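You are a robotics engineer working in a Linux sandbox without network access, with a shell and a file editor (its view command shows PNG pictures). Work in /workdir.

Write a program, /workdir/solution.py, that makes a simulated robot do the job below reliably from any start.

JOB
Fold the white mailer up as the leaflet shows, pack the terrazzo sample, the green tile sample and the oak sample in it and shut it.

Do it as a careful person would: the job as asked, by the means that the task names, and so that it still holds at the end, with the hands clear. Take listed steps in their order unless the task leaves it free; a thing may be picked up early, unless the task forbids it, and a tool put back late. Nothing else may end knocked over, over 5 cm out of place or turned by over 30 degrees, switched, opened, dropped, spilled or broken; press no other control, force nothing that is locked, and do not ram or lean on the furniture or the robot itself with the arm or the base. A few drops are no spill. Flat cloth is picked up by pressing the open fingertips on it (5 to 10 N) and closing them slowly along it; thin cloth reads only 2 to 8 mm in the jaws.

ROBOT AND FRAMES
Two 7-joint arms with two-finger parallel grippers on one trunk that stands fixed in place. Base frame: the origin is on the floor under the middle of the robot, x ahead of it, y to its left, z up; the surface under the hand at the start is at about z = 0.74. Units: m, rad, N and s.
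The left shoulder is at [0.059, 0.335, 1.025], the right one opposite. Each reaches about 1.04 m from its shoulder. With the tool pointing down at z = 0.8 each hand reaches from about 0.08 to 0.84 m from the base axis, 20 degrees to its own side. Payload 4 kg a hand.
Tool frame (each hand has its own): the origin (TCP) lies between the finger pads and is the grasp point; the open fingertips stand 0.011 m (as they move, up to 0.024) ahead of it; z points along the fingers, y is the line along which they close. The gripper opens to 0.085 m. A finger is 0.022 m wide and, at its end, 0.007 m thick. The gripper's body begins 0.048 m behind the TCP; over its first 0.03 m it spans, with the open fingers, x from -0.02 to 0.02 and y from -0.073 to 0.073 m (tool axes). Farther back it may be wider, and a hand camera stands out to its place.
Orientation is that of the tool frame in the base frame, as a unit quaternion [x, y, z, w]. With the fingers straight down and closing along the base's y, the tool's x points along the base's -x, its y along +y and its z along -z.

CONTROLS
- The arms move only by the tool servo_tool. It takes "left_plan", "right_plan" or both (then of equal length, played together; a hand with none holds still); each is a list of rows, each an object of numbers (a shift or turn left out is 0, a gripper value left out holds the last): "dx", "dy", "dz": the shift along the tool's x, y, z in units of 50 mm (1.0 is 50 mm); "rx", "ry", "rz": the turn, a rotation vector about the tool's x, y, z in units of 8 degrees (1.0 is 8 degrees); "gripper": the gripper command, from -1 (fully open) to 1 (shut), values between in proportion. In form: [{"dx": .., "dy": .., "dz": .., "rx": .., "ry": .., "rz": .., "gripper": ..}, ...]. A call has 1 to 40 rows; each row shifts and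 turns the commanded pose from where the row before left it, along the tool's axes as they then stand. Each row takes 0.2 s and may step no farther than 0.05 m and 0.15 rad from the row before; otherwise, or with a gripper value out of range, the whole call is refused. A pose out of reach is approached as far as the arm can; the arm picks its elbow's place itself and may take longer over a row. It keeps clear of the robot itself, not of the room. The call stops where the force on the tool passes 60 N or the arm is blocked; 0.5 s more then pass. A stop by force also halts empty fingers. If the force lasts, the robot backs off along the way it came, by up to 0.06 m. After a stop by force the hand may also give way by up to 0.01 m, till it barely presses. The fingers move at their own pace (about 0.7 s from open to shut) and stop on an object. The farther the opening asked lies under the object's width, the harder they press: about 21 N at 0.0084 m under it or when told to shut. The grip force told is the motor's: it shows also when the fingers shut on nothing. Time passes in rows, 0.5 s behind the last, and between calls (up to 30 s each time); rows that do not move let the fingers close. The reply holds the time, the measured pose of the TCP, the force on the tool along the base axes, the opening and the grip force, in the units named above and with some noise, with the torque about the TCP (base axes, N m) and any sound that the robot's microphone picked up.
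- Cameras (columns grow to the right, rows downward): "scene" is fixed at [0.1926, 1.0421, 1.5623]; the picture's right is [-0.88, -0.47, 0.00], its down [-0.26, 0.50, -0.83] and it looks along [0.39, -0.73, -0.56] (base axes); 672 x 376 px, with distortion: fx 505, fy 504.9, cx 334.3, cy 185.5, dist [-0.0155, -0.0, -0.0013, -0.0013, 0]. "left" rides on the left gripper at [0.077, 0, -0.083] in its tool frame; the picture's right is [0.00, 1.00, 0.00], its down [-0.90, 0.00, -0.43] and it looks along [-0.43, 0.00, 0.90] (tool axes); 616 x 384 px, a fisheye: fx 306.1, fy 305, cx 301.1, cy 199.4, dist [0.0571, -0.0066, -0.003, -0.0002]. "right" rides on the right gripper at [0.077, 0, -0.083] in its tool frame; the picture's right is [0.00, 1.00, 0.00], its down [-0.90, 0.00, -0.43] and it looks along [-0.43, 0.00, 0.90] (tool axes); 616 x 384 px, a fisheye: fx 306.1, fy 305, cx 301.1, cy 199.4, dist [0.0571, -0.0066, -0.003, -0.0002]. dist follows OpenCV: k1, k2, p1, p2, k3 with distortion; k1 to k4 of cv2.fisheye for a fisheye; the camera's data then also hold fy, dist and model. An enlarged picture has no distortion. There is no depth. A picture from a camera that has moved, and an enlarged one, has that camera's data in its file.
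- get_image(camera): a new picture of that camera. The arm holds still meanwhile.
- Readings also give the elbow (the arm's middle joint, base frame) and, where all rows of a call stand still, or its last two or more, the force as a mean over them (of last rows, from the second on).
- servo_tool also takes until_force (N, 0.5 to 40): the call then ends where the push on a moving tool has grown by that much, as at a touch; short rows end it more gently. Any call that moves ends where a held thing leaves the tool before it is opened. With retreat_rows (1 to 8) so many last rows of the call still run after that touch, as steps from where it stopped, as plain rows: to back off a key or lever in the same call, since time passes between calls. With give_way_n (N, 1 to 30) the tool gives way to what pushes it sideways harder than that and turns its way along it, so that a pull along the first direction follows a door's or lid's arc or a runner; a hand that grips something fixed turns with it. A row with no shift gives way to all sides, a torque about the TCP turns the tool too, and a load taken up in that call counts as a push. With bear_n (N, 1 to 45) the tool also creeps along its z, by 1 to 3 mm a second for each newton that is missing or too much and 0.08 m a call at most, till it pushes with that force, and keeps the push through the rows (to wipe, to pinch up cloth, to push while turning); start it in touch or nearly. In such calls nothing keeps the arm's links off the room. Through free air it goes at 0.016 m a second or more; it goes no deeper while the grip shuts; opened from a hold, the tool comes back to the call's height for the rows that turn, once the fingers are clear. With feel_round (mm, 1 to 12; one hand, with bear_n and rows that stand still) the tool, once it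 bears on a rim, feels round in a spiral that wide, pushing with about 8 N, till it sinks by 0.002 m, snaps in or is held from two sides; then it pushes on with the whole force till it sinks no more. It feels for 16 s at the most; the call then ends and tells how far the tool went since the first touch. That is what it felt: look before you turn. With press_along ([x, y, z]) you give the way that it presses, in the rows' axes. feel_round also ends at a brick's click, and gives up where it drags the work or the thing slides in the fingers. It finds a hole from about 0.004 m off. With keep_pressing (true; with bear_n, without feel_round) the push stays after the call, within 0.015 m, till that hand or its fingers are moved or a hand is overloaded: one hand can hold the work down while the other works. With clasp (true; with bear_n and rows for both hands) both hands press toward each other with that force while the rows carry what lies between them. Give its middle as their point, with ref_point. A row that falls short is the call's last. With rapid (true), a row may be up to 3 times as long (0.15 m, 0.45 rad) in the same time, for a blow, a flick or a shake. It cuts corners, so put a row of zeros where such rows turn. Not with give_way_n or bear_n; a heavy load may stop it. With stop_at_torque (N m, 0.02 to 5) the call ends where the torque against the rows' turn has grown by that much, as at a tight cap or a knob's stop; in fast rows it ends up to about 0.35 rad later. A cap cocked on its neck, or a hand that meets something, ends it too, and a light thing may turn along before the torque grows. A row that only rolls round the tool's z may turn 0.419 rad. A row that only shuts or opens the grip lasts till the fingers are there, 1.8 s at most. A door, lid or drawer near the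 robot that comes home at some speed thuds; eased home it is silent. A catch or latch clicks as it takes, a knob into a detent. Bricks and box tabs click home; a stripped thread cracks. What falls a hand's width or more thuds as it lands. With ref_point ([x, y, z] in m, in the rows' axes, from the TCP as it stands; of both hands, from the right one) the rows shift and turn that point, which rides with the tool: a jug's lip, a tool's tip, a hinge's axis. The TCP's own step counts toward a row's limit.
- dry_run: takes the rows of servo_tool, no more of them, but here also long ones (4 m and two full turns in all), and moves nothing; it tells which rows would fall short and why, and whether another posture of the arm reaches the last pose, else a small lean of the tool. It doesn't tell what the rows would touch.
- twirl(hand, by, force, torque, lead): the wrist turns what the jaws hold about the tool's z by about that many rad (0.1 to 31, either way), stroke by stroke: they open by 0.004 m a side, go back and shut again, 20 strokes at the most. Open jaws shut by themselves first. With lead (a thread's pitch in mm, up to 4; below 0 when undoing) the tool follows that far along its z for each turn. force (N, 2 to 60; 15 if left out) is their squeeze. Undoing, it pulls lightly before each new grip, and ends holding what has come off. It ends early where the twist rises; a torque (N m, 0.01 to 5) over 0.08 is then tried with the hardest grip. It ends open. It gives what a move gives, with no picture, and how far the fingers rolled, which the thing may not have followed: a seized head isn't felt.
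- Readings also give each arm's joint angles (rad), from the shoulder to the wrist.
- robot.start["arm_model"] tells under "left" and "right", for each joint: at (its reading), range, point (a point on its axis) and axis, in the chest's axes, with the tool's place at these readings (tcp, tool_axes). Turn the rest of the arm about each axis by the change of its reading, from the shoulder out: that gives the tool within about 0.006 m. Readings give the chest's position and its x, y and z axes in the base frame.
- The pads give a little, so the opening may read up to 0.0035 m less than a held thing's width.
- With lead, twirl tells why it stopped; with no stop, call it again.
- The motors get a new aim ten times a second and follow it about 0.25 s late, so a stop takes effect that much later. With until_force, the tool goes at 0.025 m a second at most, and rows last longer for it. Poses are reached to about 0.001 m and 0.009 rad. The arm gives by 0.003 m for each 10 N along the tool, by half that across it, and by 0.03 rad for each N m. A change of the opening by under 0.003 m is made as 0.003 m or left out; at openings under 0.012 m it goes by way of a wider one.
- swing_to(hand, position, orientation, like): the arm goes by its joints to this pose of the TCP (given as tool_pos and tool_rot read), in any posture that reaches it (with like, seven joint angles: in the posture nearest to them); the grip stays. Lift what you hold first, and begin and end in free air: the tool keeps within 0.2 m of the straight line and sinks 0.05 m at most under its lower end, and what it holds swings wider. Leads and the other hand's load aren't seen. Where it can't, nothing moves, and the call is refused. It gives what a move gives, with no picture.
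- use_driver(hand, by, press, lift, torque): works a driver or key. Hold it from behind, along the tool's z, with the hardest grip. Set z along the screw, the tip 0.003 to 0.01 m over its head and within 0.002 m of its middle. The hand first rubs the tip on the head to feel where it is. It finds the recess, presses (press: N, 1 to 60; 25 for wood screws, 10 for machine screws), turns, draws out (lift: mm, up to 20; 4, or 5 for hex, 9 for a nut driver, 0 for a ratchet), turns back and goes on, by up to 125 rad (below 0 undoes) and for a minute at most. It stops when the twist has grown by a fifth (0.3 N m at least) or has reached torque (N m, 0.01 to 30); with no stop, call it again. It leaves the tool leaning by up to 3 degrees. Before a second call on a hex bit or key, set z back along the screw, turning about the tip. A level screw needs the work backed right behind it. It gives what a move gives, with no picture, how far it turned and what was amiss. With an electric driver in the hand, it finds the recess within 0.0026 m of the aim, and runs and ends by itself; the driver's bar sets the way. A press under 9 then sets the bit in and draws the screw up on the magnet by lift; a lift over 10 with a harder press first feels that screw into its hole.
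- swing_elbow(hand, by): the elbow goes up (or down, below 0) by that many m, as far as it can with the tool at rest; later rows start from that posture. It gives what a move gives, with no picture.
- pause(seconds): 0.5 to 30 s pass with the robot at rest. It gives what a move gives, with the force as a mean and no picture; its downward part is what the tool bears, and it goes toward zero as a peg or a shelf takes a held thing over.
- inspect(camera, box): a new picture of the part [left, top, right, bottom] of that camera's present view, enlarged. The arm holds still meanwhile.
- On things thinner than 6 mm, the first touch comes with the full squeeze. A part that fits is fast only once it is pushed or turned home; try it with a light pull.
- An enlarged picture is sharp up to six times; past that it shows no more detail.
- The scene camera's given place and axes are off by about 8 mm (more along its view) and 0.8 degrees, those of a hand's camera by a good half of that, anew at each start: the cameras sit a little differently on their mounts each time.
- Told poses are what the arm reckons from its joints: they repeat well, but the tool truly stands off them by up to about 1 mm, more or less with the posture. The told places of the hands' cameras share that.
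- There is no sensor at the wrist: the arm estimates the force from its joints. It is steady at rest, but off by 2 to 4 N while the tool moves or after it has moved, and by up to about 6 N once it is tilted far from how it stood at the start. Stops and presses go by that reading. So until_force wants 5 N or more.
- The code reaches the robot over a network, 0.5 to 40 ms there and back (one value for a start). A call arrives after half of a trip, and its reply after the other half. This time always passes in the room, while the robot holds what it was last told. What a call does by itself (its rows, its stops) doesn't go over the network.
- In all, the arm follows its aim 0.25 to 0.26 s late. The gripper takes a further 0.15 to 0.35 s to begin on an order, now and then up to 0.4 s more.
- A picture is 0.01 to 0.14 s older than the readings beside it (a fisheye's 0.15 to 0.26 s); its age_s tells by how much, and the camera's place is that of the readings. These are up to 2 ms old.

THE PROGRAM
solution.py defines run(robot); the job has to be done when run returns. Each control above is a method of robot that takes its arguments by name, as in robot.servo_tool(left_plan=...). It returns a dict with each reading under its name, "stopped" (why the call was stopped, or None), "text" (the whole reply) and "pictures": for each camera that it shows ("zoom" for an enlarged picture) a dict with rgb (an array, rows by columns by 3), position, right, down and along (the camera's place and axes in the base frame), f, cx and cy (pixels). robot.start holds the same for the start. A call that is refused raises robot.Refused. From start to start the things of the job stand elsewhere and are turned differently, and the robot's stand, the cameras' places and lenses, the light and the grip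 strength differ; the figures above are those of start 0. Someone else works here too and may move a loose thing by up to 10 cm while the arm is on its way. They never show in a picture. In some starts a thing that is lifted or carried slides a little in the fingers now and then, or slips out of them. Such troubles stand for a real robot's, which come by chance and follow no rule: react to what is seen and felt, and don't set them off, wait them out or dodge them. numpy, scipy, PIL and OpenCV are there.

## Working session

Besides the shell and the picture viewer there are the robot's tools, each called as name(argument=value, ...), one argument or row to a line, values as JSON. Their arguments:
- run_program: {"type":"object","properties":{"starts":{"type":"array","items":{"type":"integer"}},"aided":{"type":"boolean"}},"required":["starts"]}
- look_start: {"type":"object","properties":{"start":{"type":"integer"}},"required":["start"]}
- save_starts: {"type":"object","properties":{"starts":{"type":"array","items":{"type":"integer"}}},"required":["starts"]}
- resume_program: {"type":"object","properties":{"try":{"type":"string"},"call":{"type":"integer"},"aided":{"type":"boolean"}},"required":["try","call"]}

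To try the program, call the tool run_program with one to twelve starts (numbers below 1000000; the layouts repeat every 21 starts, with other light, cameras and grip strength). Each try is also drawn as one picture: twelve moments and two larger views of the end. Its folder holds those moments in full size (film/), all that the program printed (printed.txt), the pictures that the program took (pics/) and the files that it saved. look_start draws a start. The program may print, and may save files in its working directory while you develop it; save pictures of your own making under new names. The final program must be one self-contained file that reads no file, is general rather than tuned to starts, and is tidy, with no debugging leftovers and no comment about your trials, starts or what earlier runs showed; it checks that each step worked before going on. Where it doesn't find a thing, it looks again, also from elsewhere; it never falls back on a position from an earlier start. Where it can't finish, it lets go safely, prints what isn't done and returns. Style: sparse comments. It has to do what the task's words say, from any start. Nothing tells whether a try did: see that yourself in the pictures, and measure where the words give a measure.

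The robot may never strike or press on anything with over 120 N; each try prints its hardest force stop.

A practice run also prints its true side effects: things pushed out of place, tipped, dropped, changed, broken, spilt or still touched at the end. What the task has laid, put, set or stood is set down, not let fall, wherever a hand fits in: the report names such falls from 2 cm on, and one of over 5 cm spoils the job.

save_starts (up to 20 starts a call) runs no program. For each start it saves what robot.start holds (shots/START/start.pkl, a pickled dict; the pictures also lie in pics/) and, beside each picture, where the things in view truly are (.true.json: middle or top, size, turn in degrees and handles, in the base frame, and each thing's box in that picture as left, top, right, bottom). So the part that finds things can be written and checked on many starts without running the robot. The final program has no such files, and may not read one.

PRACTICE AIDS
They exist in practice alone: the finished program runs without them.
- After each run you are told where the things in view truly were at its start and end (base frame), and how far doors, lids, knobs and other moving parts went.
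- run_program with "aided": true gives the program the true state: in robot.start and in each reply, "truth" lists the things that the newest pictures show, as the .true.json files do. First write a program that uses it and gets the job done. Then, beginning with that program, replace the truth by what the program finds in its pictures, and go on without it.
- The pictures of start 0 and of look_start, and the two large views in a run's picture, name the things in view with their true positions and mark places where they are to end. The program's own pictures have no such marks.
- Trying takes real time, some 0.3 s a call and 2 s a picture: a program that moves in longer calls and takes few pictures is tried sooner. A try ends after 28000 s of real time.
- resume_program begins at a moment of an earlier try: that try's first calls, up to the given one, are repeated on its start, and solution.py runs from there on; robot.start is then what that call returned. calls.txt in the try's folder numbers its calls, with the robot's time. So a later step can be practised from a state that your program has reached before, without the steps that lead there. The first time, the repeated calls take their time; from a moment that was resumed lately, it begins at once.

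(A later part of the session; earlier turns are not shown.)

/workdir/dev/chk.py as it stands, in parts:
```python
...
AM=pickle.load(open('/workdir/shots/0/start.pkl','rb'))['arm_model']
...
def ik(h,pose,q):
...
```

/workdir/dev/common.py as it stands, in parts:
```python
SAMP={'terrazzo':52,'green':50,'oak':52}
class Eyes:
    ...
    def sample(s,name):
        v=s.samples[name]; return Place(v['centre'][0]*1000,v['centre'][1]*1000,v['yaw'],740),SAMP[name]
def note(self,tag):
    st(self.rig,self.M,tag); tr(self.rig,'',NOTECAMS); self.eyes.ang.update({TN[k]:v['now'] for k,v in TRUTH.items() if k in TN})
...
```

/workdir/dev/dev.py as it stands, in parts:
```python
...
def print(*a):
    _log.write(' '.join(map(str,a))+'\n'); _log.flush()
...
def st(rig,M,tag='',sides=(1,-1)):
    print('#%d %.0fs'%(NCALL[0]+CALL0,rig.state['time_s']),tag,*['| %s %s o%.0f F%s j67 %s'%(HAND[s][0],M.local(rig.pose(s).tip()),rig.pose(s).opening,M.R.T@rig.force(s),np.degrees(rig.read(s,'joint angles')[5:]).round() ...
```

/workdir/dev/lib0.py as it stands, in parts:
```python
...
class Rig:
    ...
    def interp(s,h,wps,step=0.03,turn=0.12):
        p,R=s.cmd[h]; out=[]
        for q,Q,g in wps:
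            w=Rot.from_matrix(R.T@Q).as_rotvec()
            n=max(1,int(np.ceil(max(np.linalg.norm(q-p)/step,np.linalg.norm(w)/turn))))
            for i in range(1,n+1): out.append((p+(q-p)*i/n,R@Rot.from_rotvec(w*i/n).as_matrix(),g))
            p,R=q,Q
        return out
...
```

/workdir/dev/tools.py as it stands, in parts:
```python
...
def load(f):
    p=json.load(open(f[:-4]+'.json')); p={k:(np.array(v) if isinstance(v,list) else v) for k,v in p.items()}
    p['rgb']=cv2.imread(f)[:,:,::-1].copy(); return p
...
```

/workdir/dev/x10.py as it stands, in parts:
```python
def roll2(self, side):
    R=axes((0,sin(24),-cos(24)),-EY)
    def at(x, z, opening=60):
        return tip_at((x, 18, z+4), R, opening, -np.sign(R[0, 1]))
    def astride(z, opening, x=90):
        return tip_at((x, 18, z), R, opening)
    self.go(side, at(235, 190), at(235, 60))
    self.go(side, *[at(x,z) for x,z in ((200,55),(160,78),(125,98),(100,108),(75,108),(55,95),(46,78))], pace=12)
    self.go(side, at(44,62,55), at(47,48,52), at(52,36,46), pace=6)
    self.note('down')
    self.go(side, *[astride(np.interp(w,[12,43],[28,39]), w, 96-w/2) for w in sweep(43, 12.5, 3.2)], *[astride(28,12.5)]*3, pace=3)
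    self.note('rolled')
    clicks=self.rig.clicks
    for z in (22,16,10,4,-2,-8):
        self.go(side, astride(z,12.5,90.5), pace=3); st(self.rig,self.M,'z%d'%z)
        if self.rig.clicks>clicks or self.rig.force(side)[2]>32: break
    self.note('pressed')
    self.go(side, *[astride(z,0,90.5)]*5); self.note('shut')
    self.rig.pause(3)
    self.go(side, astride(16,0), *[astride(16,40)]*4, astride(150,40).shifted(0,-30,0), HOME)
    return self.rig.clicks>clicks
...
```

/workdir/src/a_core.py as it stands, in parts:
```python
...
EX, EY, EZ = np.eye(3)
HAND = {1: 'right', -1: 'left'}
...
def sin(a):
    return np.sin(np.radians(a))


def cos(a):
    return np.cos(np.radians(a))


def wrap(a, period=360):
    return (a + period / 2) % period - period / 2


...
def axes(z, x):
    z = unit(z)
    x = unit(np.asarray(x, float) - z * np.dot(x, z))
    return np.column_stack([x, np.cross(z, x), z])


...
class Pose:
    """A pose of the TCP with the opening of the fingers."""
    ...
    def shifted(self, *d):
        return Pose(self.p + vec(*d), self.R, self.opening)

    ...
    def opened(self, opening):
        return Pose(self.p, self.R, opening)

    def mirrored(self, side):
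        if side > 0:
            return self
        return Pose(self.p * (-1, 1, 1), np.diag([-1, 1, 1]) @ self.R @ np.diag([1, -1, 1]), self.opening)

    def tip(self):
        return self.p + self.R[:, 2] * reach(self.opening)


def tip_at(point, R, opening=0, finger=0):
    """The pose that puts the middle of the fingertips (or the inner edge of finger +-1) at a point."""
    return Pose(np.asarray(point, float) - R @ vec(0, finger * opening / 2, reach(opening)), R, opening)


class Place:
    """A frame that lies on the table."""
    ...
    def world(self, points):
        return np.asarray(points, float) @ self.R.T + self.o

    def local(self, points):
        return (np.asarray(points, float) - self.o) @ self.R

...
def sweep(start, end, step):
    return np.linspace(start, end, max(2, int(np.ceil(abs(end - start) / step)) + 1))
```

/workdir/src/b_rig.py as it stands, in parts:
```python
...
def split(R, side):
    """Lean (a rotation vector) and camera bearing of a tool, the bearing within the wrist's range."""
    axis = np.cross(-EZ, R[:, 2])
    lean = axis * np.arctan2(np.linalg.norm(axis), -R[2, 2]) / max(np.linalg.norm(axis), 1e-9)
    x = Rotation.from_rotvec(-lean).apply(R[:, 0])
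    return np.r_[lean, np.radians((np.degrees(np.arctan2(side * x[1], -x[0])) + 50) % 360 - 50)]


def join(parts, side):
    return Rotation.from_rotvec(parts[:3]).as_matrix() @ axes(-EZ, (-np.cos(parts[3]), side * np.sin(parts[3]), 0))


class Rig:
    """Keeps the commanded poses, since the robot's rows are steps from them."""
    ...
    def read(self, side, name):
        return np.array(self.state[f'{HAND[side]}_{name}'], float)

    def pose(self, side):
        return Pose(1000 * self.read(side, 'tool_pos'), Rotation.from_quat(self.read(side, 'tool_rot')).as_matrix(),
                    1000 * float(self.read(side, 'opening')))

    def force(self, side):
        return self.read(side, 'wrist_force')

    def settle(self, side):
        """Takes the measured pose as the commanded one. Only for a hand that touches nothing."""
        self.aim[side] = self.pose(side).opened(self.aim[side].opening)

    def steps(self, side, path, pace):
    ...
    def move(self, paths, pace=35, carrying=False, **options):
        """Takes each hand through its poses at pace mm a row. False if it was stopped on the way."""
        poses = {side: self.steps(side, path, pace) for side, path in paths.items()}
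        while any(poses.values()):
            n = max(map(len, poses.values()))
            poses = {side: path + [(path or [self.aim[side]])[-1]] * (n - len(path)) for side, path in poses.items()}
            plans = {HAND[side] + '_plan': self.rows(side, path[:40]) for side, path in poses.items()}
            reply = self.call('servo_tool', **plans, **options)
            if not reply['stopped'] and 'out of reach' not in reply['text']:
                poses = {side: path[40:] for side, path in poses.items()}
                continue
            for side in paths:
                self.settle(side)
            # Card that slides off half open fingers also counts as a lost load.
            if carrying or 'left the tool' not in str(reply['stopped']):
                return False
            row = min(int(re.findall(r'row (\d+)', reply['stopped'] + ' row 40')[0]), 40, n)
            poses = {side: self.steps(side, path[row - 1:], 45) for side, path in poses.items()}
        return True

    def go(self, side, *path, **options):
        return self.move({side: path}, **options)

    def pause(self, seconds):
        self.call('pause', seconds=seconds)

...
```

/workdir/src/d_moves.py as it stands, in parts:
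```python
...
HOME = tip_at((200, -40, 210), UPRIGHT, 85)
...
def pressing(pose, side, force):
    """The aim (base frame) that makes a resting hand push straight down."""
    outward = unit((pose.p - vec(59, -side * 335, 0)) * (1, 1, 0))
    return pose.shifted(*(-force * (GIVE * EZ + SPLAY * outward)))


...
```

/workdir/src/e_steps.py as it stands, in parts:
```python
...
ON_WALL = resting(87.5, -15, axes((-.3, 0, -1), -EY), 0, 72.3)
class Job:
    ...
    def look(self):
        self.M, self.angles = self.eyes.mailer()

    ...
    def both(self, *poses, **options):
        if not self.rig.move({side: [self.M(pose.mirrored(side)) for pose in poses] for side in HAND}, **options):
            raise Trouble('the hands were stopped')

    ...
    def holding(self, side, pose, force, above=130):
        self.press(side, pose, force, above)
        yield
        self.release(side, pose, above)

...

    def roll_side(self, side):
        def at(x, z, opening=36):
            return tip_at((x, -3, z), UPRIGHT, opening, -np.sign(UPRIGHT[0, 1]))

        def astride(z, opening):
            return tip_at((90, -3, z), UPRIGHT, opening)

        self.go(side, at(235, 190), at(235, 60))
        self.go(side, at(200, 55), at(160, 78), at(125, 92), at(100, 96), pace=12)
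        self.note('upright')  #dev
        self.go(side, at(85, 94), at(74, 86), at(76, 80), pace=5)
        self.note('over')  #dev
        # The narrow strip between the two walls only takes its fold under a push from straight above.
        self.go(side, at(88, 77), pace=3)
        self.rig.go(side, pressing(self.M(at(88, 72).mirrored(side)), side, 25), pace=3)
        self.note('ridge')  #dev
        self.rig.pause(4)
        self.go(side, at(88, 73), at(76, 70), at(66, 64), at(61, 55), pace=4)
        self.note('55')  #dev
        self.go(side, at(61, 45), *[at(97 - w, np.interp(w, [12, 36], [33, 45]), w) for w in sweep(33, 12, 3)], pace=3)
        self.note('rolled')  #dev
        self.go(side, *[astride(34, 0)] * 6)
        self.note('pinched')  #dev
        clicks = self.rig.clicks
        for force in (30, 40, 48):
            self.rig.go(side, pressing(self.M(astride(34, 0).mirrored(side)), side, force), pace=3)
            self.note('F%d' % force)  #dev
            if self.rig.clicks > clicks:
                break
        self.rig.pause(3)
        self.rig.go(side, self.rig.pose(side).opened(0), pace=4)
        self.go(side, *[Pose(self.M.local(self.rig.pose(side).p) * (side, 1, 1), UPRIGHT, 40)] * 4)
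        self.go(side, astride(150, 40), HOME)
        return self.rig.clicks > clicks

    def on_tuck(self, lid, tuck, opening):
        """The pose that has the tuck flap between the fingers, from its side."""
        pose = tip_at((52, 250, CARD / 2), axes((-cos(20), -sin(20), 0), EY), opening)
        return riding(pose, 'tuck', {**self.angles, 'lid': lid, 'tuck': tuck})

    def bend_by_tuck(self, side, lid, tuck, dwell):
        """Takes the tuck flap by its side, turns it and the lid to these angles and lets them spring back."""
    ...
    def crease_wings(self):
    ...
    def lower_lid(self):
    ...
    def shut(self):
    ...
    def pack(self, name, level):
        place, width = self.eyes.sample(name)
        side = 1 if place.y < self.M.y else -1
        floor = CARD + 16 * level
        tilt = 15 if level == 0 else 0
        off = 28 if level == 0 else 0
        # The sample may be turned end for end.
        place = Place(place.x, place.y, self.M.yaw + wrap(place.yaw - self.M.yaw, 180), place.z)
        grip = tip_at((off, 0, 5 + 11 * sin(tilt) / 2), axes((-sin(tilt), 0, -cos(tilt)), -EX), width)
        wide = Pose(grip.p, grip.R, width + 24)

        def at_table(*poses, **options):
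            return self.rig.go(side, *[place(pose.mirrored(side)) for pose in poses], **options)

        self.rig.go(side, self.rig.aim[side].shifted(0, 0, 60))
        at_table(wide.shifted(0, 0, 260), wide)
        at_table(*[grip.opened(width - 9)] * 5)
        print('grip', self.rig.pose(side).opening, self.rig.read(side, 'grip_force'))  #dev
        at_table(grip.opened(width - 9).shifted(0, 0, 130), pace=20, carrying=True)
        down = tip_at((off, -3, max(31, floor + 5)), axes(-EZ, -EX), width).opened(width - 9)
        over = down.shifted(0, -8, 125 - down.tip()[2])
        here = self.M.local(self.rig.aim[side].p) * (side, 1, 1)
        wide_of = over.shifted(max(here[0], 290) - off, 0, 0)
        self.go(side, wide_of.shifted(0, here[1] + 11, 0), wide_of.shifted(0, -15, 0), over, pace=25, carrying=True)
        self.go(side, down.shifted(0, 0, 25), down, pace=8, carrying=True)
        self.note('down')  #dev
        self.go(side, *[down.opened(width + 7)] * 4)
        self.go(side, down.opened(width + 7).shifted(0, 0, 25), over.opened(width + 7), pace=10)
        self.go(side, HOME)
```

```bash
cd /workdir; dev/l
```

```text
#291 look T: back=88 front=88 feL=89 innerL=35 outerL=40 topL=1 beR=89 feR=89 innerR=97 wingR=1 outerR=90 topR=82 [0.506, -0.004, 0.741] -85.0 0
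#296 400s down | r [ 86.1 -16.2  72.4] o0 F[ 0.6  0.3 12.3] j67 [ 53 123] | l [-74.7  18.2  40.8] o47 F[ 2.5 -1.5  1.8] j67 [39 69]
#299  T: back=88 front=88 beL=89 feL=89 innerL=125 outerL=87 topL=11 beR=90 feR=90 innerR=94 wingR=1 outerR=90 topR=86 [0.506, -0.004, 0.741] -84.0 0
   !! call 300 servo_tool stopped in row 14 (left hand): the held thing left the tool; the commanded pose is now the measured one []
#301 405s rolled | r [ 86.5 -16.   73. ] o0 F[1.  0.5 0.8] j67 [ 53 123] | l [-88.6  18.5  29.6] o14 F[ 0.6 -0.5  5.6] j67 [37 66]
#304  T: back=88 front=88 feL=90 innerL=124 outerL=90 topL=50 beR=89 feR=89 innerR=94 wingR=1 outerR=90 topR=86 [0.506, -0.003, 0.741] -85.0 0
#305 406s z22 | r [ 86.3 -15.9  73. ] o0 F[0.4 0.5 1. ] j67 [ 53 123] | l [-89.1  18.4  25.1] o14 F[ 1.4 -1.5  6.1] j67 [37 65]
#306 407s z16 | r [ 86.3 -15.9  72.9] o0 F[0.2 0.8 1.1] j67 [ 53 123] | l [-89.4  18.8  18.2] o14 F[-0.6 -1.4  4.4] j67 [36 64]
   !! call 307 servo_tool stopped in row 2 (left hand): the held thing left the tool; the commanded pose is now the measured one []
#308 409s z10 | r [ 86.4 -16.1  73.1] o0 F[ 0.8  0.3 -0.4] j67 [ 53 123] | l [-89.9  17.9  13.6] o13 F[ 2.6 -0.9  9.8] j67 [36 63]
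#309 410s z4 | r [ 86.3 -16.2  73.2] o0 F[ 0.6  0.7 -0.9] j67 [ 53 123] | l [-89.4  18.   12.5] o13 F[ 0.9 -2.4 17.8] j67 [36 63]
#310 411s z-2 | r [ 86.2 -16.4  73.2] o0 F[ 0.9  0.7 -1.2] j67 [ 53 123] | l [-89.5  18.5  11.7] o13 F[-1.4 -5.9 28.1] j67 [36 62]
#311 412s z-8 | r [ 86.2 -16.7  73.3] o0 F[ 0.7  0.8 -1.1] j67 [ 53 123] | l [-89.4  18.5  11.4] o14 F[-3.7 -7.9 38.7] j67 [36 62]
#311 412s pressed | r [ 86.2 -16.7  73.3] o0 F[ 0.7  0.8 -1.1] j67 [ 53 123] | l [-89.4  18.5  11.4] o14 F[-3.7 -7.9 38.7] j67 [36 62]
#314  T: back=88 front=89 feL=90 innerL=105 outerL=90 topL=71 beR=89 feR=89 innerR=94 wingR=1 outerR=90 topR=86 [0.505, -0.002, 0.741] -85.0 0
#315 414s shut | r [ 86.3 -16.7  73.8] o0 F[ 1.3 -0.2  1.5] j67 [ 53 123] | l [-89.4  18.8  11.3] o11 F[-1.9 -3.6 43.2] j67 [36 64]
#318  T: back=89 front=88 beL=90 feL=90 innerL=109 outerL=90 topL=70 beR=89 feR=89 innerR=94 wingR=1 outerR=90 topR=86 [0.505, -0.003, 0.742] -86.0 0
click False
#323 look T: back=89 front=89 lid=4 beR=89 feR=89 innerR=94 wingR=1 outerR=90 topR=86 [0.505, -0.003, 0.741] -85.0 0
```

```bash
cd /workdir; python3 - <<'P'
s=open('src/b_rig.py').read()
old=s[s.index("            for side in paths:\n                self.settle(side)"):s.index("        return True\n")]
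new='''            wanted = dict(self.aim)
            for side in HAND if reply['stopped'] else poses:
                self.settle(side)
            # Card that slides off half open fingers also counts as a lost load.
            if carrying or 'left the tool' not in str(reply['stopped']):
                return False
            row = min(int(re.findall(r'row (\\d+)', reply['stopped'] + ' row 40')[0]), 40, n)
            poses = {side: self.steps(side, poses[side][row - 1:] if side in poses else [wanted[side]], 45)
                     for side in HAND}
'''
s=s.replace(old,new); open('src/b_rig.py','w').write(s)
s=open('dev/x10.py').read()
i=s.index("    self.note('down')"); j=s.index("    self.rig.pause(3)")
s=s[:i]+'''    self.go(side, *[astride(np.interp(w,[12,43],[26,39]), w, 96-w/2) for w in sweep(43, 12.5, 3.2)], astride(18,12.5), pace=3)
    self.go(side, *[astride(18,0,90.5)]*6)
    self.note('rolled')
    clicks=self.rig.clicks
    for z in (10,4,-2,-6,-10,-14):
        self.go(side, astride(z,0,90.5), pace=3); st(self.rig,self.M,'z%d'%z)
        if self.rig.clicks>clicks or self.rig.force(side)[2]>46: break
    self.note('pressed')
'''+s[j:]
open('dev/x10.py','w').write(s)
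P
dev/b x10.py 288
```

```text
(no output)
```

resume_program(
  try="runs/029_start8",
  call=288,
  aided=true,
)

```text
start 8: the program ran to its end; ended at 424 s after 30 calls; force stops 0; side effects: none; picture: runs/035_start8/film.png
truly, at the start (base frame, m): white mailer middle [0.545, 0.001, 0.741], turned -82.0 degrees; terrazzo sample middle [0.824, -0.17, 0.748], turned 51.0 degrees; white mailer inside top [0.549, 0.001, 0.743], turned -82.0 degrees; green tile sample middle [0.622, -0.301, 0.748], turned 170.0 degrees; oak sample middle [0.793, 0.312, 0.748], turned 171.0 degrees; white mailer right inner wall middle [0.575, -0.2, 0.741], turned to -0.0 degrees (shut 90.0, open 0.0); white mailer right wall top middle [0.569, -0.163, 0.741], turned to -0.0 degrees (shut 90.0, open 0.0); white mailer right front ear middle [0.478, -0.123, 0.741], turned to -0.0 degrees (shut 90.0, open 0.0); white mailer right outer wall middle [0.564, -0.126, 0.741], turned to -0.0 degrees (shut 90.0, open 0.0); white mailer left front ear middle [0.445, 0.1, 0.741], turned to -0.0 degrees (shut 90.0, open 0.0); white mailer left inner wall middle [0.516, 0.201, 0.741], turned to -0.0 degrees (shut 90.0, open 0.0); white mailer left wall top middle [0.521, 0.165, 0.741], turned to -0.0 degrees (shut 90.0, open 0.0); white mailer left outer wall middle [0.526, 0.127, 0.741], turned to -0.0 degrees (shut 90.0, open 0.0); white mailer right back ear middle [0.645, -0.098, 0.741], turned to 0.0 degrees (shut 90.0, open 0.0); white mailer front wall middle [0.46, -0.012, 0.741], turned to -0.0 degrees (shut 90.0, open 0.0); white mailer left back ear middle [0.612, 0.124, 0.741], turned to 0.0 degrees (shut 90.0, open 0.0)
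truly, at the end (base frame, m): white mailer middle [0.506, 0.0, 0.741], turned -84.0 degrees; terrazzo sample middle [0.824, -0.17, 0.748], turned 51.0 degrees; white mailer inside top [0.51, 0.0, 0.743], turned -84.0 degrees; green tile sample middle [0.622, -0.301, 0.748], turned 170.0 degrees; oak sample middle [0.793, 0.312, 0.748], turned 171.0 degrees; white mailer left lid wing middle [0.544, 0.111, 0.86], turned to 0.0 degrees (shut 90.0, open 0.0); white mailer right lid wing middle [0.565, -0.102, 0.86], turned to 1.4 degrees (shut 90.0, open 0.0); white mailer left wall top middle [0.497, 0.089, 0.81], turned to 93.5 degrees (shut 90.0, open 0.0); white mailer right wall top middle [0.515, -0.09, 0.811], turned to 82.5 degrees (shut 90.0, open 0.0); white mailer tuck flap middle [0.55, 0.004, 0.941], turned to -0.0 degrees (shut 90.0, open 0.0); white mailer left outer wall middle [0.497, 0.093, 0.776], turned to 89.6 degrees (shut 90.0, open 0.0); white mailer right outer wall middle [0.515, -0.093, 0.776], turned to 89.6 degrees (shut 90.0, open 0.0); white mailer left inner wall middle [0.497, 0.086, 0.776], turned to 85.9 degrees (shut 90.0, open 0.0); white mailer right inner wall middle [0.515, -0.086, 0.778], turned to 96.8 degrees (shut 90.0, open 0.0); white mailer left back ear middle [0.526, 0.092, 0.775], turned to 89.5 degrees (shut 90.0, open 0.0); white mailer lid middle [0.555, 0.005, 0.86], turned to 4.0 degrees (shut 90.0, open 0.0)
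truly, parts that move: white mailer right inner wall turns from 90 (shut) to 0 (open) degrees: -0 at the start, -0 to 97 on the way, 96.8 at the end; white mailer right wall top turns from 90 (shut) to 0 (open) degrees: -0 at the start, -0 to 82.5 on the way, 82.5 at the end; white mailer right front ear turns from 90 (shut) to 0 (open) degrees: -0 at the start, -0 to 89.8 on the way, 89.5 at the end; white mailer right outer wall turns from 90 (shut) to 0 (open) degrees: -0 at the start, -0 to 90.3 on the way, 89.6 at the end; white mailer left front ear turns from 90 (shut) to 0 (open) degrees: -0 at the start, -0 to 90 on the way, 89.5 at the end; white mailer left inner wall turns from 90 (shut) to 0 (open) degrees: -0 at the start, -0 to 126.4 on the way, 85.9 at the end; white mailer left wall top turns from 90 (shut) to 0 (open) degrees: -0 at the start, -0 to 94.7 on the way, 93.5 at the end; white mailer left outer wall turns from 90 (shut) to 0 (open) degrees: -0 at the start, -0 to 90.4 on the way, 89.6 at the end
```

```bash
cd /workdir; dev/l
```

```text
#291 look T: back=88 front=88 feL=89 innerL=35 outerL=40 topL=1 beR=89 feR=89 innerR=97 wingR=1 outerR=90 topR=82 [0.506, -0.004, 0.741] -85.0 0
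   !! call 297 servo_tool stopped in row 14 (left hand): the held thing left the tool; the commanded pose is now the measured one []
#299 407s rolled | r [ 86.5 -16.1  72.1] o0 F[-1.3 -1.5 13.8] j67 [ 53 123] | l [-92.2  17.9  16.9] o9 F[-3.  -0.3  2.1] j67 [37 64]
#302  T: back=89 front=88 beL=90 feL=90 innerL=121 outerL=90 topL=59 beR=90 feR=90 innerR=97 wingR=1 outerR=90 topR=82 [0.506, -0.001, 0.742] -84.0 0
#303 409s z10 | r [ 86.5 -16.1  72.1] o0 F[-1.5 -1.3 13.7] j67 [ 53 123] | l [-92.1  18.1  16.7] o9 F[-4.5 -1.9 15.8] j67 [36 63]
#304 410s z4 | r [ 86.5 -16.2  72.1] o0 F[-1.4 -0.9 13.3] j67 [ 53 123] | l [-92.2  18.   16.6] o9 F[-6.6 -5.  25. ] j67 [36 62]
#305 410s z-2 | r [ 86.6 -16.2  72.1] o0 F[-1.4 -0.6 13.2] j67 [ 53 123] | l [-92.   18.2  15.3] o9 F[-8.1 -6.5 31.2] j67 [36 61]
#306 411s z-6 | r [ 86.6 -16.2  72.1] o0 F[-1.3 -0.3 13.2] j67 [ 53 123] | l [-92.   18.7  13.6] o9 F[-9.9 -8.5 38.1] j67 [36 60]
#307 412s z-10 | r [ 86.6 -16.2  72.1] o0 F[-1.4 -0.5 13. ] j67 [ 53 123] | l [-92.2  19.1  12.4] o9 F[-10.5  -9.6  42.5] j67 [37 60]
   !! call 308 servo_tool None ['heard: click']
#308 413s z-14 | r [ 86.7 -16.1  72.1] o0 F[-1.3 -0.3 12.8] j67 [ 53 123] | l [-92.1  19.   11. ] o10 F[-10.2 -11.9  45.6] j67 [37 60]
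#308 413s pressed | r [ 86.7 -16.1  72.1] o0 F[-1.3 -0.3 12.8] j67 [ 53 123] | l [-92.1  19.   11. ] o10 F[-10.2 -11.9  45.6] j67 [37 60]
#311  T: back=90 front=89 beL=90 feL=90 innerL=96 outerL=90 topL=85 beR=90 feR=90 innerR=97 wingR=1 outerR=90 topR=82 [0.506, -0.001, 0.741] -84.0 0
click True
#316 look T: back=90 front=90 topL=94 lid=4 feR=90 innerR=97 wingR=1 outerR=90 topR=82 [0.505, -0.001, 0.741] -84.0 0
```

```bash
cd /workdir
python3 - <<'P'
s=open('src/e_steps.py').read()
i=s.index('    def roll_side(self, side):'); j=s.index('    def on_tuck(')
new='''    def roll_side(self, side):
        R = axes((0, sin(24), -cos(24)), -EY)

        def at(x, z, opening=60):
            return tip_at((x, 18, z), R, opening, -np.sign(R[0, 1]))

        def astride(z, opening, x=90):
            return tip_at((x, 18, z), R, opening)

        self.go(side, at(235, 190), at(235, 64))
        self.go(side, at(200, 59), at(160, 82), at(125, 102), at(100, 112), at(75, 112), at(55, 99), at(46, 82), pace=12)
        self.go(side, at(44, 66, 55), at(47, 52, 52), at(52, 40, 46), pace=6)
        self.go(side, *[astride(np.interp(w, [12, 43], [26, 39]), w, 96 - w / 2) for w in sweep(43, 12.5, 3.2)], pace=3)
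        # The palm pushes the tab into its slot, while the fingers keep the two walls together.
        clicks = self.rig.clicks
        for opening in (0, 12.5, 0, 12.5, 0):
            self.go(side, astride(17, self.rig.aim[side].opening), *[astride(17, opening)] * 6, pace=4)
            for force in (22,) if opening else (36, 44, 50):
                if self.rig.clicks == clicks:
                    self.rig.go(side, pressing(self.M(astride(12, opening).mirrored(side)), side, force), pace=3)
                    self.note('F%d' % force)  #dev
            if self.rig.clicks > clicks:
                break
        self.rig.pause(3)
        self.go(side, astride(14, 0), *[astride(14, 40)] * 4, pace=5)
        self.go(side, astride(150, 40).shifted(0, -30, 0), HOME)
        return self.rig.clicks > clicks

'''
s=s[:i]+new+s[j:]
i=s.index("        self.rig.go(side, self.rig.aim[side].shifted(0, 0, 60))"); j=s.index("        self.go(side, down.shifted(0, 0, 25), down")
new='''        down = tip_at((off, -3, max(31, floor + 5)), axes(-EZ, -EX), width).opened(width - 9)
        over = down.shifted(0, -8, 125 - down.tip()[2])
        y = np.clip(self.M.local(place.o)[1], -40, 200)
        beside = [tip_at((210, v, 200), down.R, width - 9) for v in (y, -40)]
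        self.go(side, beside[0].opened(wide.opening))
        assert at_table(wide.shifted(0, 0, 90), wide)
        at_table(*[grip.opened(width - 9)] * 5)
        print('grip', self.rig.pose(side).opening, self.rig.read(side, 'grip_force'))  #dev
        at_table(grip.opened(width - 9).shifted(0, 0, 90), pace=20, carrying=True)
        self.go(side, *beside, over, pace=25, carrying=True)
'''
s=s[:i]+new+s[j:]
open('src/e_steps.py','w').write(s)
P
cat > dev/x9.py <<'P'
def run(robot):
    J=Job(robot); J.look(); rig=J.rig
    with J.holding(1,ON_WALL,15):
        J.bend_by_tuck(-1,-45,0,4)
    J.look()
    for i,n in enumerate(SAMP):
        J.pack(n,i); J.look(); print({k:(v['centre'],v['yaw'],v['tilt']) for k,v in J.eyes.samples.items()})
    with J.holding(-1,ON_WALL,15):
        J.bend_by_tuck(1,-22,108,8)
    J.look()
    J.crease_wings(); J.look()
    J.lower_lid(); J.look()
    J.shut(); J.look(); rig.pause(20); J.look()
P
dev/b x9.py 316
```

```text
(no output)
```

resume_program(
  try="runs/035_start8",
  call=316,
  aided=true,
)

```text
start 8: the program crashed; ended at 510 s after 51 calls; force stops 0; side effects: none; picture: runs/036_start8/film.png
truly, at the start (base frame, m): white mailer middle [0.545, 0.001, 0.741], turned -82.0 degrees; terrazzo sample middle [0.824, -0.17, 0.748], turned 51.0 degrees; white mailer inside top [0.549, 0.001, 0.743], turned -82.0 degrees; green tile sample middle [0.622, -0.301, 0.748], turned 170.0 degrees; oak sample middle [0.793, 0.312, 0.748], turned 171.0 degrees; white mailer right inner wall middle [0.575, -0.2, 0.741], turned to -0.0 degrees (shut 90.0, open 0.0); white mailer right wall top middle [0.569, -0.163, 0.741], turned to -0.0 degrees (shut 90.0, open 0.0); white mailer right front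 ear middle [0.478, -0.123, 0.741], turned to -0.0 degrees (shut 90.0, open 0.0); white mailer right outer wall middle [0.564, -0.126, 0.741], turned to -0.0 degrees (shut 90.0, open 0.0); white mailer left front ear middle [0.445, 0.1, 0.741], turned to -0.0 degrees (shut 90.0, open 0.0); white mailer left inner wall middle [0.516, 0.201, 0.741], turned to -0.0 degrees (shut 90.0, open 0.0); white mailer left wall top middle [0.521, 0.165, 0.741], turned to -0.0 degrees (shut 90.0, open 0.0); white mailer left outer wall middle [0.526, 0.127, 0.741], turned to -0.0 degrees (shut 90.0, open 0.0); white mailer right back ear middle [0.645, -0.098, 0.741], turned to 0.0 degrees (shut 90.0, open 0.0); white mailer front wall middle [0.46, -0.012, 0.741], turned to -0.0 degrees (shut 90.0, open 0.0); white mailer left back ear middle [0.612, 0.124, 0.741], turned to 0.0 degrees (shut 90.0, open 0.0)
truly, at the end (base frame, m): white mailer middle [0.509, -0.001, 0.741], turned -84.0 degrees; terrazzo sample middle [0.505, -0.003, 0.751], turned 95.0 degrees; white mailer inside top [0.513, 0.0, 0.743], turned -84.0 degrees; green tile sample middle [0.504, -0.002, 0.767], turned 96.0 degrees; oak sample middle [0.793, 0.312, 0.748], turned 171.0 degrees; white mailer right lid wing middle [0.59, -0.1, 0.857], turned to 1.3 degrees (shut 90.0, open 0.0); white mailer right wall top middle [0.519, -0.091, 0.81], turned to 94.0 degrees (shut 90.0, open 0.0); white mailer right outer wall middle [0.519, -0.094, 0.776], turned to 89.6 degrees (shut 90.0, open 0.0); white mailer right inner wall middle [0.518, -0.087, 0.776], turned to 85.3 degrees (shut 90.0, open 0.0); white mailer right back ear middle [0.548, -0.087, 0.775], turned to 89.4 degrees (shut 90.0, open 0.0);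 white mailer tuck flap middle [0.609, 0.009, 0.932], turned to -0.2 degrees (shut 90.0, open 0.0); white mailer lid middle [0.58, 0.006, 0.857], turned to -20.1 degrees (shut 90.0, open 0.0); white mailer front wall middle [0.458, -0.006, 0.776], turned to 89.3 degrees (shut 90.0, open 0.0); white mailer back wall middle [0.561, 0.005, 0.776], turned to 88.9 degrees (shut 90.0, open 0.0); white mailer left lid wing middle [0.569, 0.113, 0.856], turned to 0.0 degrees (shut 90.0, open 0.0); white mailer left wall top middle [0.5, 0.089, 0.81], turned to 93.3 degrees (shut 90.0, open 0.0)
truly, parts that move: white mailer right inner wall turns from 90 (shut) to 0 (open) degrees: -0 at the start, -0 to 97 on the way, 85.3 at the end; white mailer right wall top turns from 90 (shut) to 0 (open) degrees: -0 at the start, -0 to 94.2 on the way, 94 at the end; white mailer right front ear turns from 90 (shut) to 0 (open) degrees: -0 at the start, -0 to 90 on the way, 89.5 at the end; white mailer right outer wall turns from 90 (shut) to 0 (open) degrees: -0 at the start, -0 to 90.4 on the way, 89.6 at the end; white mailer left front ear turns from 90 (shut) to 0 (open) degrees: -0 at the start, -0 to 90 on the way, 89.5 at the end; white mailer left inner wall turns from 90 (shut) to 0 (open) degrees: -0 at the start, -0 to 126.4 on the way, 86.1 at the end; white mailer left wall top turns from 90 (shut) to 0 (open) degrees: -0 at the start, -0 to 94.7 on the way, 93.3 at the end; white mailer left outer wall turns from 90 (shut) to 0 (open) degrees: -0 at the start, -0 to 90.4 on the way, 89.6 at the end
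Traceback (most recent call last):
  File "solution.py", line 652, in run
    J.pack(n,i); J.look(); print({k:(v['centre'],v['yaw'],v['tilt']) for k,v in J.eyes.samples.items()})
    ~~~~~~^^^^^
  File "solution.py", line 578, in pack
    assert at_table(wide.shifted(0, 0, 90), wide)
           ~~~~~~~~^^^^^^^^^^^^^^^^^^^^^^^^^^^^^^
AssertionError
```

```bash
cd /workdir; dev/l
```

```text
#319 look T: back=90 front=90 topL=94 lid=4 beR=90 feR=90 innerR=97 wingR=1 outerR=90 topR=82 [0.505, -0.001, 0.741] -84.0 0
#324 434s bent | r [ 87.5 -14.8  71.6] o0 F[-0.8 -0.9 26.2] j67 [ 53 124] | l [-51.8 145.1 164. ] o3 F[-5.4 -3.9  5.3] j67 [70 63]
#327  T: back=87 front=90 beL=89 lid=-40 feR=90 innerR=85 wingR=1 outerR=90 topR=94 tuck=-2 [0.506, -0.001, 0.741] -84.0 0
#335 look T: back=90 front=89 beL=90 innerL=86 outerL=90 topL=94 beR=90 feR=90 innerR=85 wingR=1 outerR=90 topR=94 [0.506, -0.001, 0.741] -84.0 0
grip 52.400000000000006 24.6
#341 470s down | r [28.  -3.6 29.2] o52 F[ 0.2 -0.9  7.5] j67 [57 31] | l [-200.   -40.7  211.1] o85 F[-0.8  0.3  1.2] j67 [ 69 124]
#344  T: back=89 front=89 beL=90 innerL=86 outerL=90 topL=93 lid=-20 beR=90 feR=90 innerR=85 wingR=1 outerR=90 topR=94 [0.506, -0.001, 0.741] -84.0 0
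#350 look T: back=89 front=89 beL=89 innerL=86 outerL=90 topL=93 lid=-20 beR=89 feR=90 innerR=85 wingR=1 outerR=90 topR=94 [0.507, -0.001, 0.741] -84.0 0
{'terrazzo': ([0.503, -0.004, 0.751], 95.0, 0), 'green': ([0.622, -0.301, 0.748], 170.0, 0), 'oak': ([0.793, 0.312, 0.748], 171.0, 0)}
grip 49.9 23.6
#356 496s down | r [ 0.2 -3.8 25.3] o50 F[0.8 1.2 0.8] j67 [59 29] | l [-200.   -41.6  211.1] o85 F[ 1.1 -0.3  2.4] j67 [ 69 124]
#359  T: back=89 front=89 beL=89 innerL=86 outerL=90 topL=93 lid=-20 beR=89 feR=90 innerR=85 outerR=90 topR=94 [0.507, -0.001, 0.741] -84.0 0
#365 look T: back=89 front=90 beL=89 innerL=86 outerL=90 topL=93 lid=-20 beR=89 feR=90 innerR=85 wingR=1 outerR=90 topR=94 [0.509, -0.001, 0.741] -84.0 0
{'terrazzo': ([0.505, -0.003, 0.751], 95.0, 0), 'green': ([0.504, -0.002, 0.767], 96.0, 0), 'oak': ([0.793, 0.312, 0.748], 171.0, 0)}
   !! call 367 servo_tool None ['left hand out of reach, approached as far as the arm can: row 10 (row 10: joint 4 at its end (1 is at the shoulder); short by 0.018 m and 0.14 rad)']
```

```bash
cd /workdir/dev; cat ../tmp/poses.json | head -c 600; echo; cat tools.py; ls ../shots/3/pics; python3 - <<'P'
import json
d=json.load(open('/workdir/shots/3/pics/000_scene.true.json')); print(type(d)); print(json.dumps(d)[:1500])
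P
```

```text
{"0": [0.6597984016412523, 0.03908320173427173, 1.7941428087799784], "1": [0.6887401708107034, -0.11137173481911541, 1.8525172234839375], "2": [0.5975565489710192, -0.01737830763545909, -1.681063770821819], "3": [0.576680869208182, 0.040463682994653416, -2.0320722504869], "4": [0.5677772579123428, 0.1536988576664628, -1.877560564924227], "5": [0.5770410973202432, -0.10594986867302636, 0.6312943588317121], "6": [0.6033357488599582, 0.07838591537707315, -1.5068154517493642], "7": [0.5658417238189261, -0.04200047309742005, -1.9101744725671759], "8": [0.5452237777900437, 0.0006656315601026435, -1.
import cv2, json, glob, numpy as np, sys
sys.path.insert(0,'/workdir/dev')
from lib0 import *
def load(f):
    p=json.load(open(f[:-4]+'.json')); p={k:(np.array(v) if isinstance(v,list) else v) for k,v in p.items()}
    p['rgb']=cv2.imread(f)[:,:,::-1].copy(); return p
def ortho(pic,o,ex,ey,xs,ys):
    X,Y=np.meshgrid(xs,ys); P=o+X.reshape(-1,1)*ex+Y.reshape(-1,1)*ey
    uv=project(pic,P).astype(np.float32).reshape(*X.shape,2)
    im=cv2.remap(pic['rgb'],uv[...,0],uv[...,1],cv2.INTER_LINEAR)
    h,w=pic['rgb'].shape[:2]; ok=(uv[...,0]>1)&(uv[...,0]<w-2)&(uv[...,1]>1)&(uv[...,1]<h-2)
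    return im,ok
000_left.json
000_left.png
000_left.true.json
000_right.json
000_right.png
000_right.true.json
000_scene.json
000_scene.png
000_scene.true.json
<class 'dict'>
{"time_s": 0.0, "things": [{"name": "white mailer", "centre": [0.577, 0.04, 0.741], "size": [0.186, 0.103, 0.003], "yaw": -116.0, "tilt": 0, "foot_top_z": [0.74, 0.743], "box": [258, 148, 323, 199]}, {"name": "terrazzo sample", "centre": [0.769, -0.22, 0.748], "size": [0.1, 0.052, 0.016], "yaw": 0.0, "tilt": 0, "foot_top_z": [0.74, 0.756], "box": [349, 229, 395, 252]}, {"name": "white mailer inside", "top": [0.58, 0.039, 0.743], "size": [0.142, 0.076], "yaw": -116.0}, {"name": "green tile sample", "centre": [0.825, -0.393, 0.748], "size": [0.105, 0.05, 0.016], "yaw": 148.0, "tilt": 0, "foot_top_z": [0.74, 0.756], "box": [381, 284, 439, 329]}, {"name": "oak sample", "centre": [0.848, 0.221, 0.748], "size": [0.11, 0.052, 0.016], "yaw": 109.0, "tilt": 0, "foot_top_z": [0.74, 0.756], "box": [365, 116, 396, 142]}, {"name": "white mailer left front ear", "centre": [0.551, 0.179, 0.741], "handles": [[0.562, 0.192, 0.741]], "moves": "turns", "axis": [0.9, -0.45, 0.0], "pivot": [0.539, 0.16, 0.741], "now": -0.0, "shut_open": [90.0, 0.0], "box": [272, 135, 297, 148]}, {"name": "white mailer front wall", "centre": [0.5, 0.079, 0.741], "moves": "turns", "axis": [0.45, 0.9, 0.0], "pivot": [0.53, 0.063, 0.741], "now": 0.0, "shut_open": [90.0, 0.0], "box": [238, 143, 291, 187]}, {"name": "white mailer left outer wall", "centre": [0.634, 0.155, 0.741], "moves": "turns", "axis": [0.9, -0.45, 0.0], "pivot": [0.618, 0.124, 0.741], "now": -0.0, "shut_open": [90.0, 0.0], "box": [291, 135, 333, 15
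```

```bash
cd /workdir/dev; cat > t7.py <<'P'
from chk import *
import json
L={}
for n in range(21):
    T={}
    for f in glob.glob('/workdir/shots/%d/pics/*.true.json'%n):
        for k in json.load(open(f))['things']: T[k['name']]=k
    L[n]=T
if __name__=='__main__':
  PO=json.load(open('/workdir/tmp/poses.json'))
  img=np.full((3*440,7*260,3),255,np.uint8)
  for n,T in L.items():
    ox,oy=(n%7)*260+130,(n//7)*440+430
    px=lambda P:np.c_[ox-P[:,1]*.22,oy-(P[:,0])*.22-150].astype(np.int32)
    M=Place(PO[str(n)][0]*1000,PO[str(n)][1]*1000,np.degrees(PO[str(n)][2]),0)
    out=['%2d M(%d,%d,%d)'%(n,M.x,M.y,M.yaw)]
    for k,v in T.items():
        if 'sample' not in k or 'goal' in k: continue
        x,y=np.array(v['centre'][:2])*1000; side=1 if y<0 else -1; h=HAND[side]; res=[]
        yaw=np.degrees(np.arctan2(y+side*335,x-59)); rel=wrap(v['yaw']-yaw,180); P=Place(x,y,yaw+rel,740)
        for tilt in (0,10,20,30):
            ok=''
            for z in (6,70):
                R=axes((sin(tilt),0,-cos(tilt)),-EX); q,e=ik(h,P(tip_at((0,0,z),R,52)),AM[h]['at']); ok+='+' if e<1 and q[3]>np.radians(14) else '.'
            res.append(ok)
        out.append('%s(%d,%d) d%d rel%d %s'%(k[0],x,y,np.hypot(x-59,y+side*335),rel,' '.join(res)))
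    print(' | '.join(out))
P
python3 t7.py
```

```text
 0 M(659,39,102) | t(727,-218) d678 rel1 ++ ++ ++ ++ | g(617,-429) d565 rel-62 ++ ++ ++ ++ | o(599,391) d542 rel27 ++ ++ ++ ++
 1 M(688,-111,106) | t(622,-355) d563 rel-88 ++ ++ ++ ++ | g(822,-390) d764 rel76 .. .. .. .. | o(826,300) d767 rel53 .. .. ++ ++
 2 M(597,-17,-96) | t(745,-250) d691 rel-23 ++ ++ ++ ++ | g(643,-361) d584 rel-28 ++ ++ ++ ++ | o(689,275) d632 rel-37 .. .. .. ++
 3 M(576,40,-116) | t(769,-220) d719 rel-9 ++ ++ ++ ++ | g(825,-393) d768 rel-27 .. ++ ++ ++ | o(848,221) d797 rel-62 .. .. .. ..
 4 M(567,153,-107) | t(637,-215) d590 rel15 ++ ++ ++ ++ | g(672,-343) d613 rel56 .. .. .. .. | o(576,436) d526 rel32 ++ ++ ++ ++
 5 M(577,-105,36) | t(767,-209) d719 rel-19 ++ ++ ++ ++ | g(689,-357) d630 rel20 ++ ++ ++ ++ | o(596,331) d537 rel-50 .. .. .. ..
 6 M(603,78,-86) | t(732,-317) d673 rel44 .. .. .. .. | g(491,-307) d432 rel57 ++ ++ .. .. | o(738,282) d681 rel-66 .. .. .. ..
 7 M(565,-42,-109) | t(477,-421) d426 rel-75 ++ ++ ++ ++ | g(700,-388) d643 rel20 ++ ++ ++ ++ | o(860,109) d832 rel55 .. .. .. ..
 8 M(545,0,-81) | t(824,-170) d782 rel38 .. .. .. .. | g(622,-301) d564 rel-13 ++ ++ ++ ++ | o(793,312) d734 rel-7 .. ++ ++ ++
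 9 M(548,25,-80) | t(817,-83) d798 rel-70 .. .. .. .. | g(689,-208) d642 rel-39 ++ ++ ++ ++ | o(757,349) d698 rel40 ++ ++ ++ ++
10 M(532,-80,-78) | t(890,-210) d840 rel58 .. .. .. .. | g(891,-328) d832 rel-16 .. .. +. ++ | o(563,313) d504 rel9 ++ ++ ++ ++
11 M(595,31,-70) | t(762,-148) d727 rel-84 +. +. +. +. | g(596,-286) d539 rel36 ++ ++ ++ ++ | o(706,435) d654 rel-54 .. .. .. ..
12 M(549,-85,-114) | t(724,-338) d665 rel-29 ++ ++ ++ ++ | g(762,-489) d719 rel-71 ++ ++ ++ ++ | o(692,194) d648 rel-61 .. .. .. ..
13 M(573,-20,-77) | t(774,-183) d730 rel6 .. ++ ++ ++ | g(598,-324) d539 rel-82 ++ ++ ++ ++ | o(712,258) d657 rel-18 ++ ++ ++ ++
14 M(575,-24,-86) | t(730,-466) d683 rel36 .. .. .. .. | g(785,-243) d731 rel51 .. .. .. .. | o(867,277) d810 rel-51 .. .. .. ..
15 M(589,-58,-86) | t(727,-300) d668 rel-2 ++ ++ ++ ++ | g(643,-443) d593 rel30 ++ ++ ++ ++ | o(720,284) d662 rel-50 .. .. .. ..
16 M(576,-91,-64) | t(842,-259) d786 rel-13 .. .. ++ ++ | g(686,-385) d628 rel-20 ++ ++ ++ ++ | o(692,175) d652 rel-18 ++ ++ ++ ++
17 M(572,117,-162) | t(756,-201) d709 rel-67 ++ ++ ++ ++ | g(750,-349) d691 rel42 .. .. .. .. | o(603,417) d550 rel-75 .. .. .. ..
18 M(557,-177,-99) | t(632,-394) d576 rel-80 ++ ++ ++ ++ | g(802,-420) d747 rel78 .. .. .. .. | o(747,196) d701 rel-45 .. .. .. ..
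19 M(570,101,-122) | t(824,-232) d771 rel-77 .. .. .. .. | g(621,-255) d567 rel83 .. .. .. .. | o(591,390) d534 rel63 ++ ++ ++ ++
20 M(663,-42,131) | t(818,-313) d759 rel-53 .. +. ++ ++ | g(578,-337) d519 rel14 ++ ++ ++ ++ | o(751,207) d703 rel-47 .. .. .. ..
```

```bash
cd /workdir/dev; python3 - <<'P'
s=open('t7.py').read()
s=s.replace("""                R=axes((sin(tilt),0,-cos(tilt)),-EX); q,e=ik(h,P(tip_at((0,0,z),R,52)),AM[h]['at']); ok+='+' if e<1 and q[3]>np.radians(14) else '.'""",
"""                good=0
                for cam in (-1,1):
                    pose=P(tip_at((0,0,z),axes((sin(tilt),0,-cos(tilt)),cam*EX),52)); q=AM[h]['at']; p,R,_,_=fk(h,q); a,b=split(R,side),split(pose.R,side)
                    for t in np.linspace(0,1,5)[1:]: q,e=ik(h,Pose(p+(pose.p-p)*t,join(a+(b-a)*t,side),0),q)
                    if e<1 and q[3]>np.radians(14): good=1; break
                ok+='.+'[good]""")
open('t7.py','w').write(s)
P
time python3 t7.py
```

```text
 0 M(659,39,102) | t(727,-218) d678 rel1 ++ ++ ++ ++ | g(617,-429) d565 rel-62 ++ ++ ++ ++ | o(599,391) d542 rel27 ++ ++ ++ ++
 1 M(688,-111,106) | t(622,-355) d563 rel-88 ++ ++ ++ ++ | g(822,-390) d764 rel76 .. .. .. .. | o(826,300) d767 rel53 .. .. ++ ++
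 2 M(597,-17,-96) | t(745,-250) d691 rel-23 ++ ++ ++ ++ | g(643,-361) d584 rel-28 ++ ++ ++ ++ | o(689,275) d632 rel-37 ++ ++ ++ ++
 3 M(576,40,-116) | t(769,-220) d719 rel-9 ++ ++ ++ ++ | g(825,-393) d768 rel-27 .. ++ ++ ++ | o(848,221) d797 rel-62 .. .. .. ..
 4 M(567,153,-107) | t(637,-215) d590 rel15 ++ ++ ++ ++ | g(672,-343) d613 rel56 ++ ++ ++ ++ | o(576,436) d526 rel32 ++ ++ ++ ++
 5 M(577,-105,36) | t(767,-209) d719 rel-19 ++ ++ ++ ++ | g(689,-357) d630 rel20 ++ ++ ++ ++ | o(596,331) d537 rel-50 ++ ++ ++ ++
 6 M(603,78,-86) | t(732,-317) d673 rel44 ++ ++ ++ ++ | g(491,-307) d432 rel57 ++ ++ ++ ++ | o(738,282) d681 rel-66 ++ ++ ++ ++
 7 M(565,-42,-109) | t(477,-421) d426 rel-75 ++ ++ ++ ++ | g(700,-388) d643 rel20 ++ ++ ++ ++ | o(860,109) d832 rel55 .. .. .. ..
 8 M(545,0,-81) | t(824,-170) d782 rel38 .. .. ++ ++ | g(622,-301) d564 rel-13 ++ ++ ++ ++ | o(793,312) d734 rel-7 .. ++ ++ ++
 9 M(548,25,-80) | t(817,-83) d798 rel-70 .. .. .. .. | g(689,-208) d642 rel-39 ++ ++ ++ ++ | o(757,349) d698 rel40 ++ ++ ++ ++
10 M(532,-80,-78) | t(890,-210) d840 rel58 .. .. .. .. | g(891,-328) d832 rel-16 .. .. +. ++ | o(563,313) d504 rel9 ++ ++ ++ ++
11 M(595,31,-70) | t(762,-148) d727 rel-84 +. +. +. +. | g(596,-286) d539 rel36 ++ ++ ++ ++ | o(706,435) d654 rel-54 ++ ++ ++ ++
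12 M(549,-85,-114) | t(724,-338) d665 rel-29 ++ ++ ++ ++ | g(762,-489) d719 rel-71 ++ ++ ++ ++ | o(692,194) d648 rel-61 ++ ++ ++ ++
13 M(573,-20,-77) | t(774,-183) d730 rel6 .. ++ ++ ++ | g(598,-324) d539 rel-82 ++ ++ ++ ++ | o(712,258) d657 rel-18 ++ ++ ++ ++
14 M(575,-24,-86) | t(730,-466) d683 rel36 ++ ++ ++ ++ | g(785,-243) d731 rel51 .. ++ ++ ++ | o(867,277) d810 rel-51 .. .. .. ++
15 M(589,-58,-86) | t(727,-300) d668 rel-2 ++ ++ ++ ++ | g(643,-443) d593 rel30 ++ ++ ++ ++ | o(720,284) d662 rel-50 ++ ++ ++ ++
16 M(576,-91,-64) | t(842,-259) d786 rel-13 .. .. ++ ++ | g(686,-385) d628 rel-20 ++ ++ ++ ++ | o(692,175) d652 rel-18 ++ ++ ++ ++
17 M(572,117,-162) | t(756,-201) d709 rel-67 ++ ++ ++ ++ | g(750,-349) d691 rel42 ++ ++ ++ ++ | o(603,417) d550 rel-75 ++ ++ ++ ++
18 M(557,-177,-99) | t(632,-394) d576 rel-80 ++ ++ ++ ++ | g(802,-420) d747 rel78 .. .. .. .. | o(747,196) d701 rel-45 ++ ++ ++ ++
19 M(570,101,-122) | t(824,-232) d771 rel-77 .. .. .. .. | g(621,-255) d567 rel83 ++ ++ ++ ++ | o(591,390) d534 rel63 ++ ++ ++ ++
20 M(663,-42,131) | t(818,-313) d759 rel-53 .. +. ++ ++ | g(578,-337) d519 rel14 ++ ++ ++ ++ | o(751,207) d703 rel-47 ++ ++ ++ ++
real	0m54.565s
user	0m53.907s
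sys	0m0.088s
```

```bash
cd /workdir
cat > dev/x9.py <<'P'
def pack3(self,name):
    place,width=self.eyes.sample(name); side=-1
    place = Place(place.x, place.y, wrap(place.yaw, 180), place.z)
    R=axes((sin(15),0,-cos(15)),EX)
    grip=tip_at((0,0,6),R,width); wide=grip.opened(width+24)
    self.go(side,tip_at((210,200,200),axes(-EZ,EY),76))
    assert self.rig.go(side,place(wide.shifted(0,0,70)),place(wide))
    self.rig.go(side,*[place(grip.opened(width-9))]*5)
    self.rig.go(side,place(grip.opened(width-9).shifted(0,0,70)),pace=20,carrying=True)
    B=Place(self.M.x,self.M.y,self.M.yaw+180,740)
    def P(x,y,z,o=width-9): 
        w=self.M.world((x,y,0)); return Place(w[0],w[1],self.M.yaw,740)(grip.opened(o).shifted(0,0,z))
    self.rig.go(side,P(-210,200,190),P(-210,-40,190),P(0,-11,125),pace=25,carrying=True)
    self.rig.go(side,P(0,-3,60),P(0,-3,36),pace=8,carrying=True); self.note('down')
    self.rig.go(side,*[P(0,-3,36,59)]*4,P(0,-11,125,59),pace=10); self.go(side,HOME)
def run(robot):
    J=Job(robot); rig=J.rig; J.look(); J.both(HOME); rig.settle(1); rig.settle(-1); J.both(HOME)
    pack3(J,'oak'); J.look(); print({k:(v['centre'],v['yaw'],v['tilt']) for k,v in J.eyes.samples.items()})
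    with J.holding(-1,ON_WALL,15):
        J.bend_by_tuck(1,-22,108,8)
    J.look()
    J.crease_wings(); J.look()
    J.lower_lid(); J.look()
    J.shut(); J.look(); rig.pause(20); J.look()
P
dev/b x9.py 365
```

```text
(no output)
```

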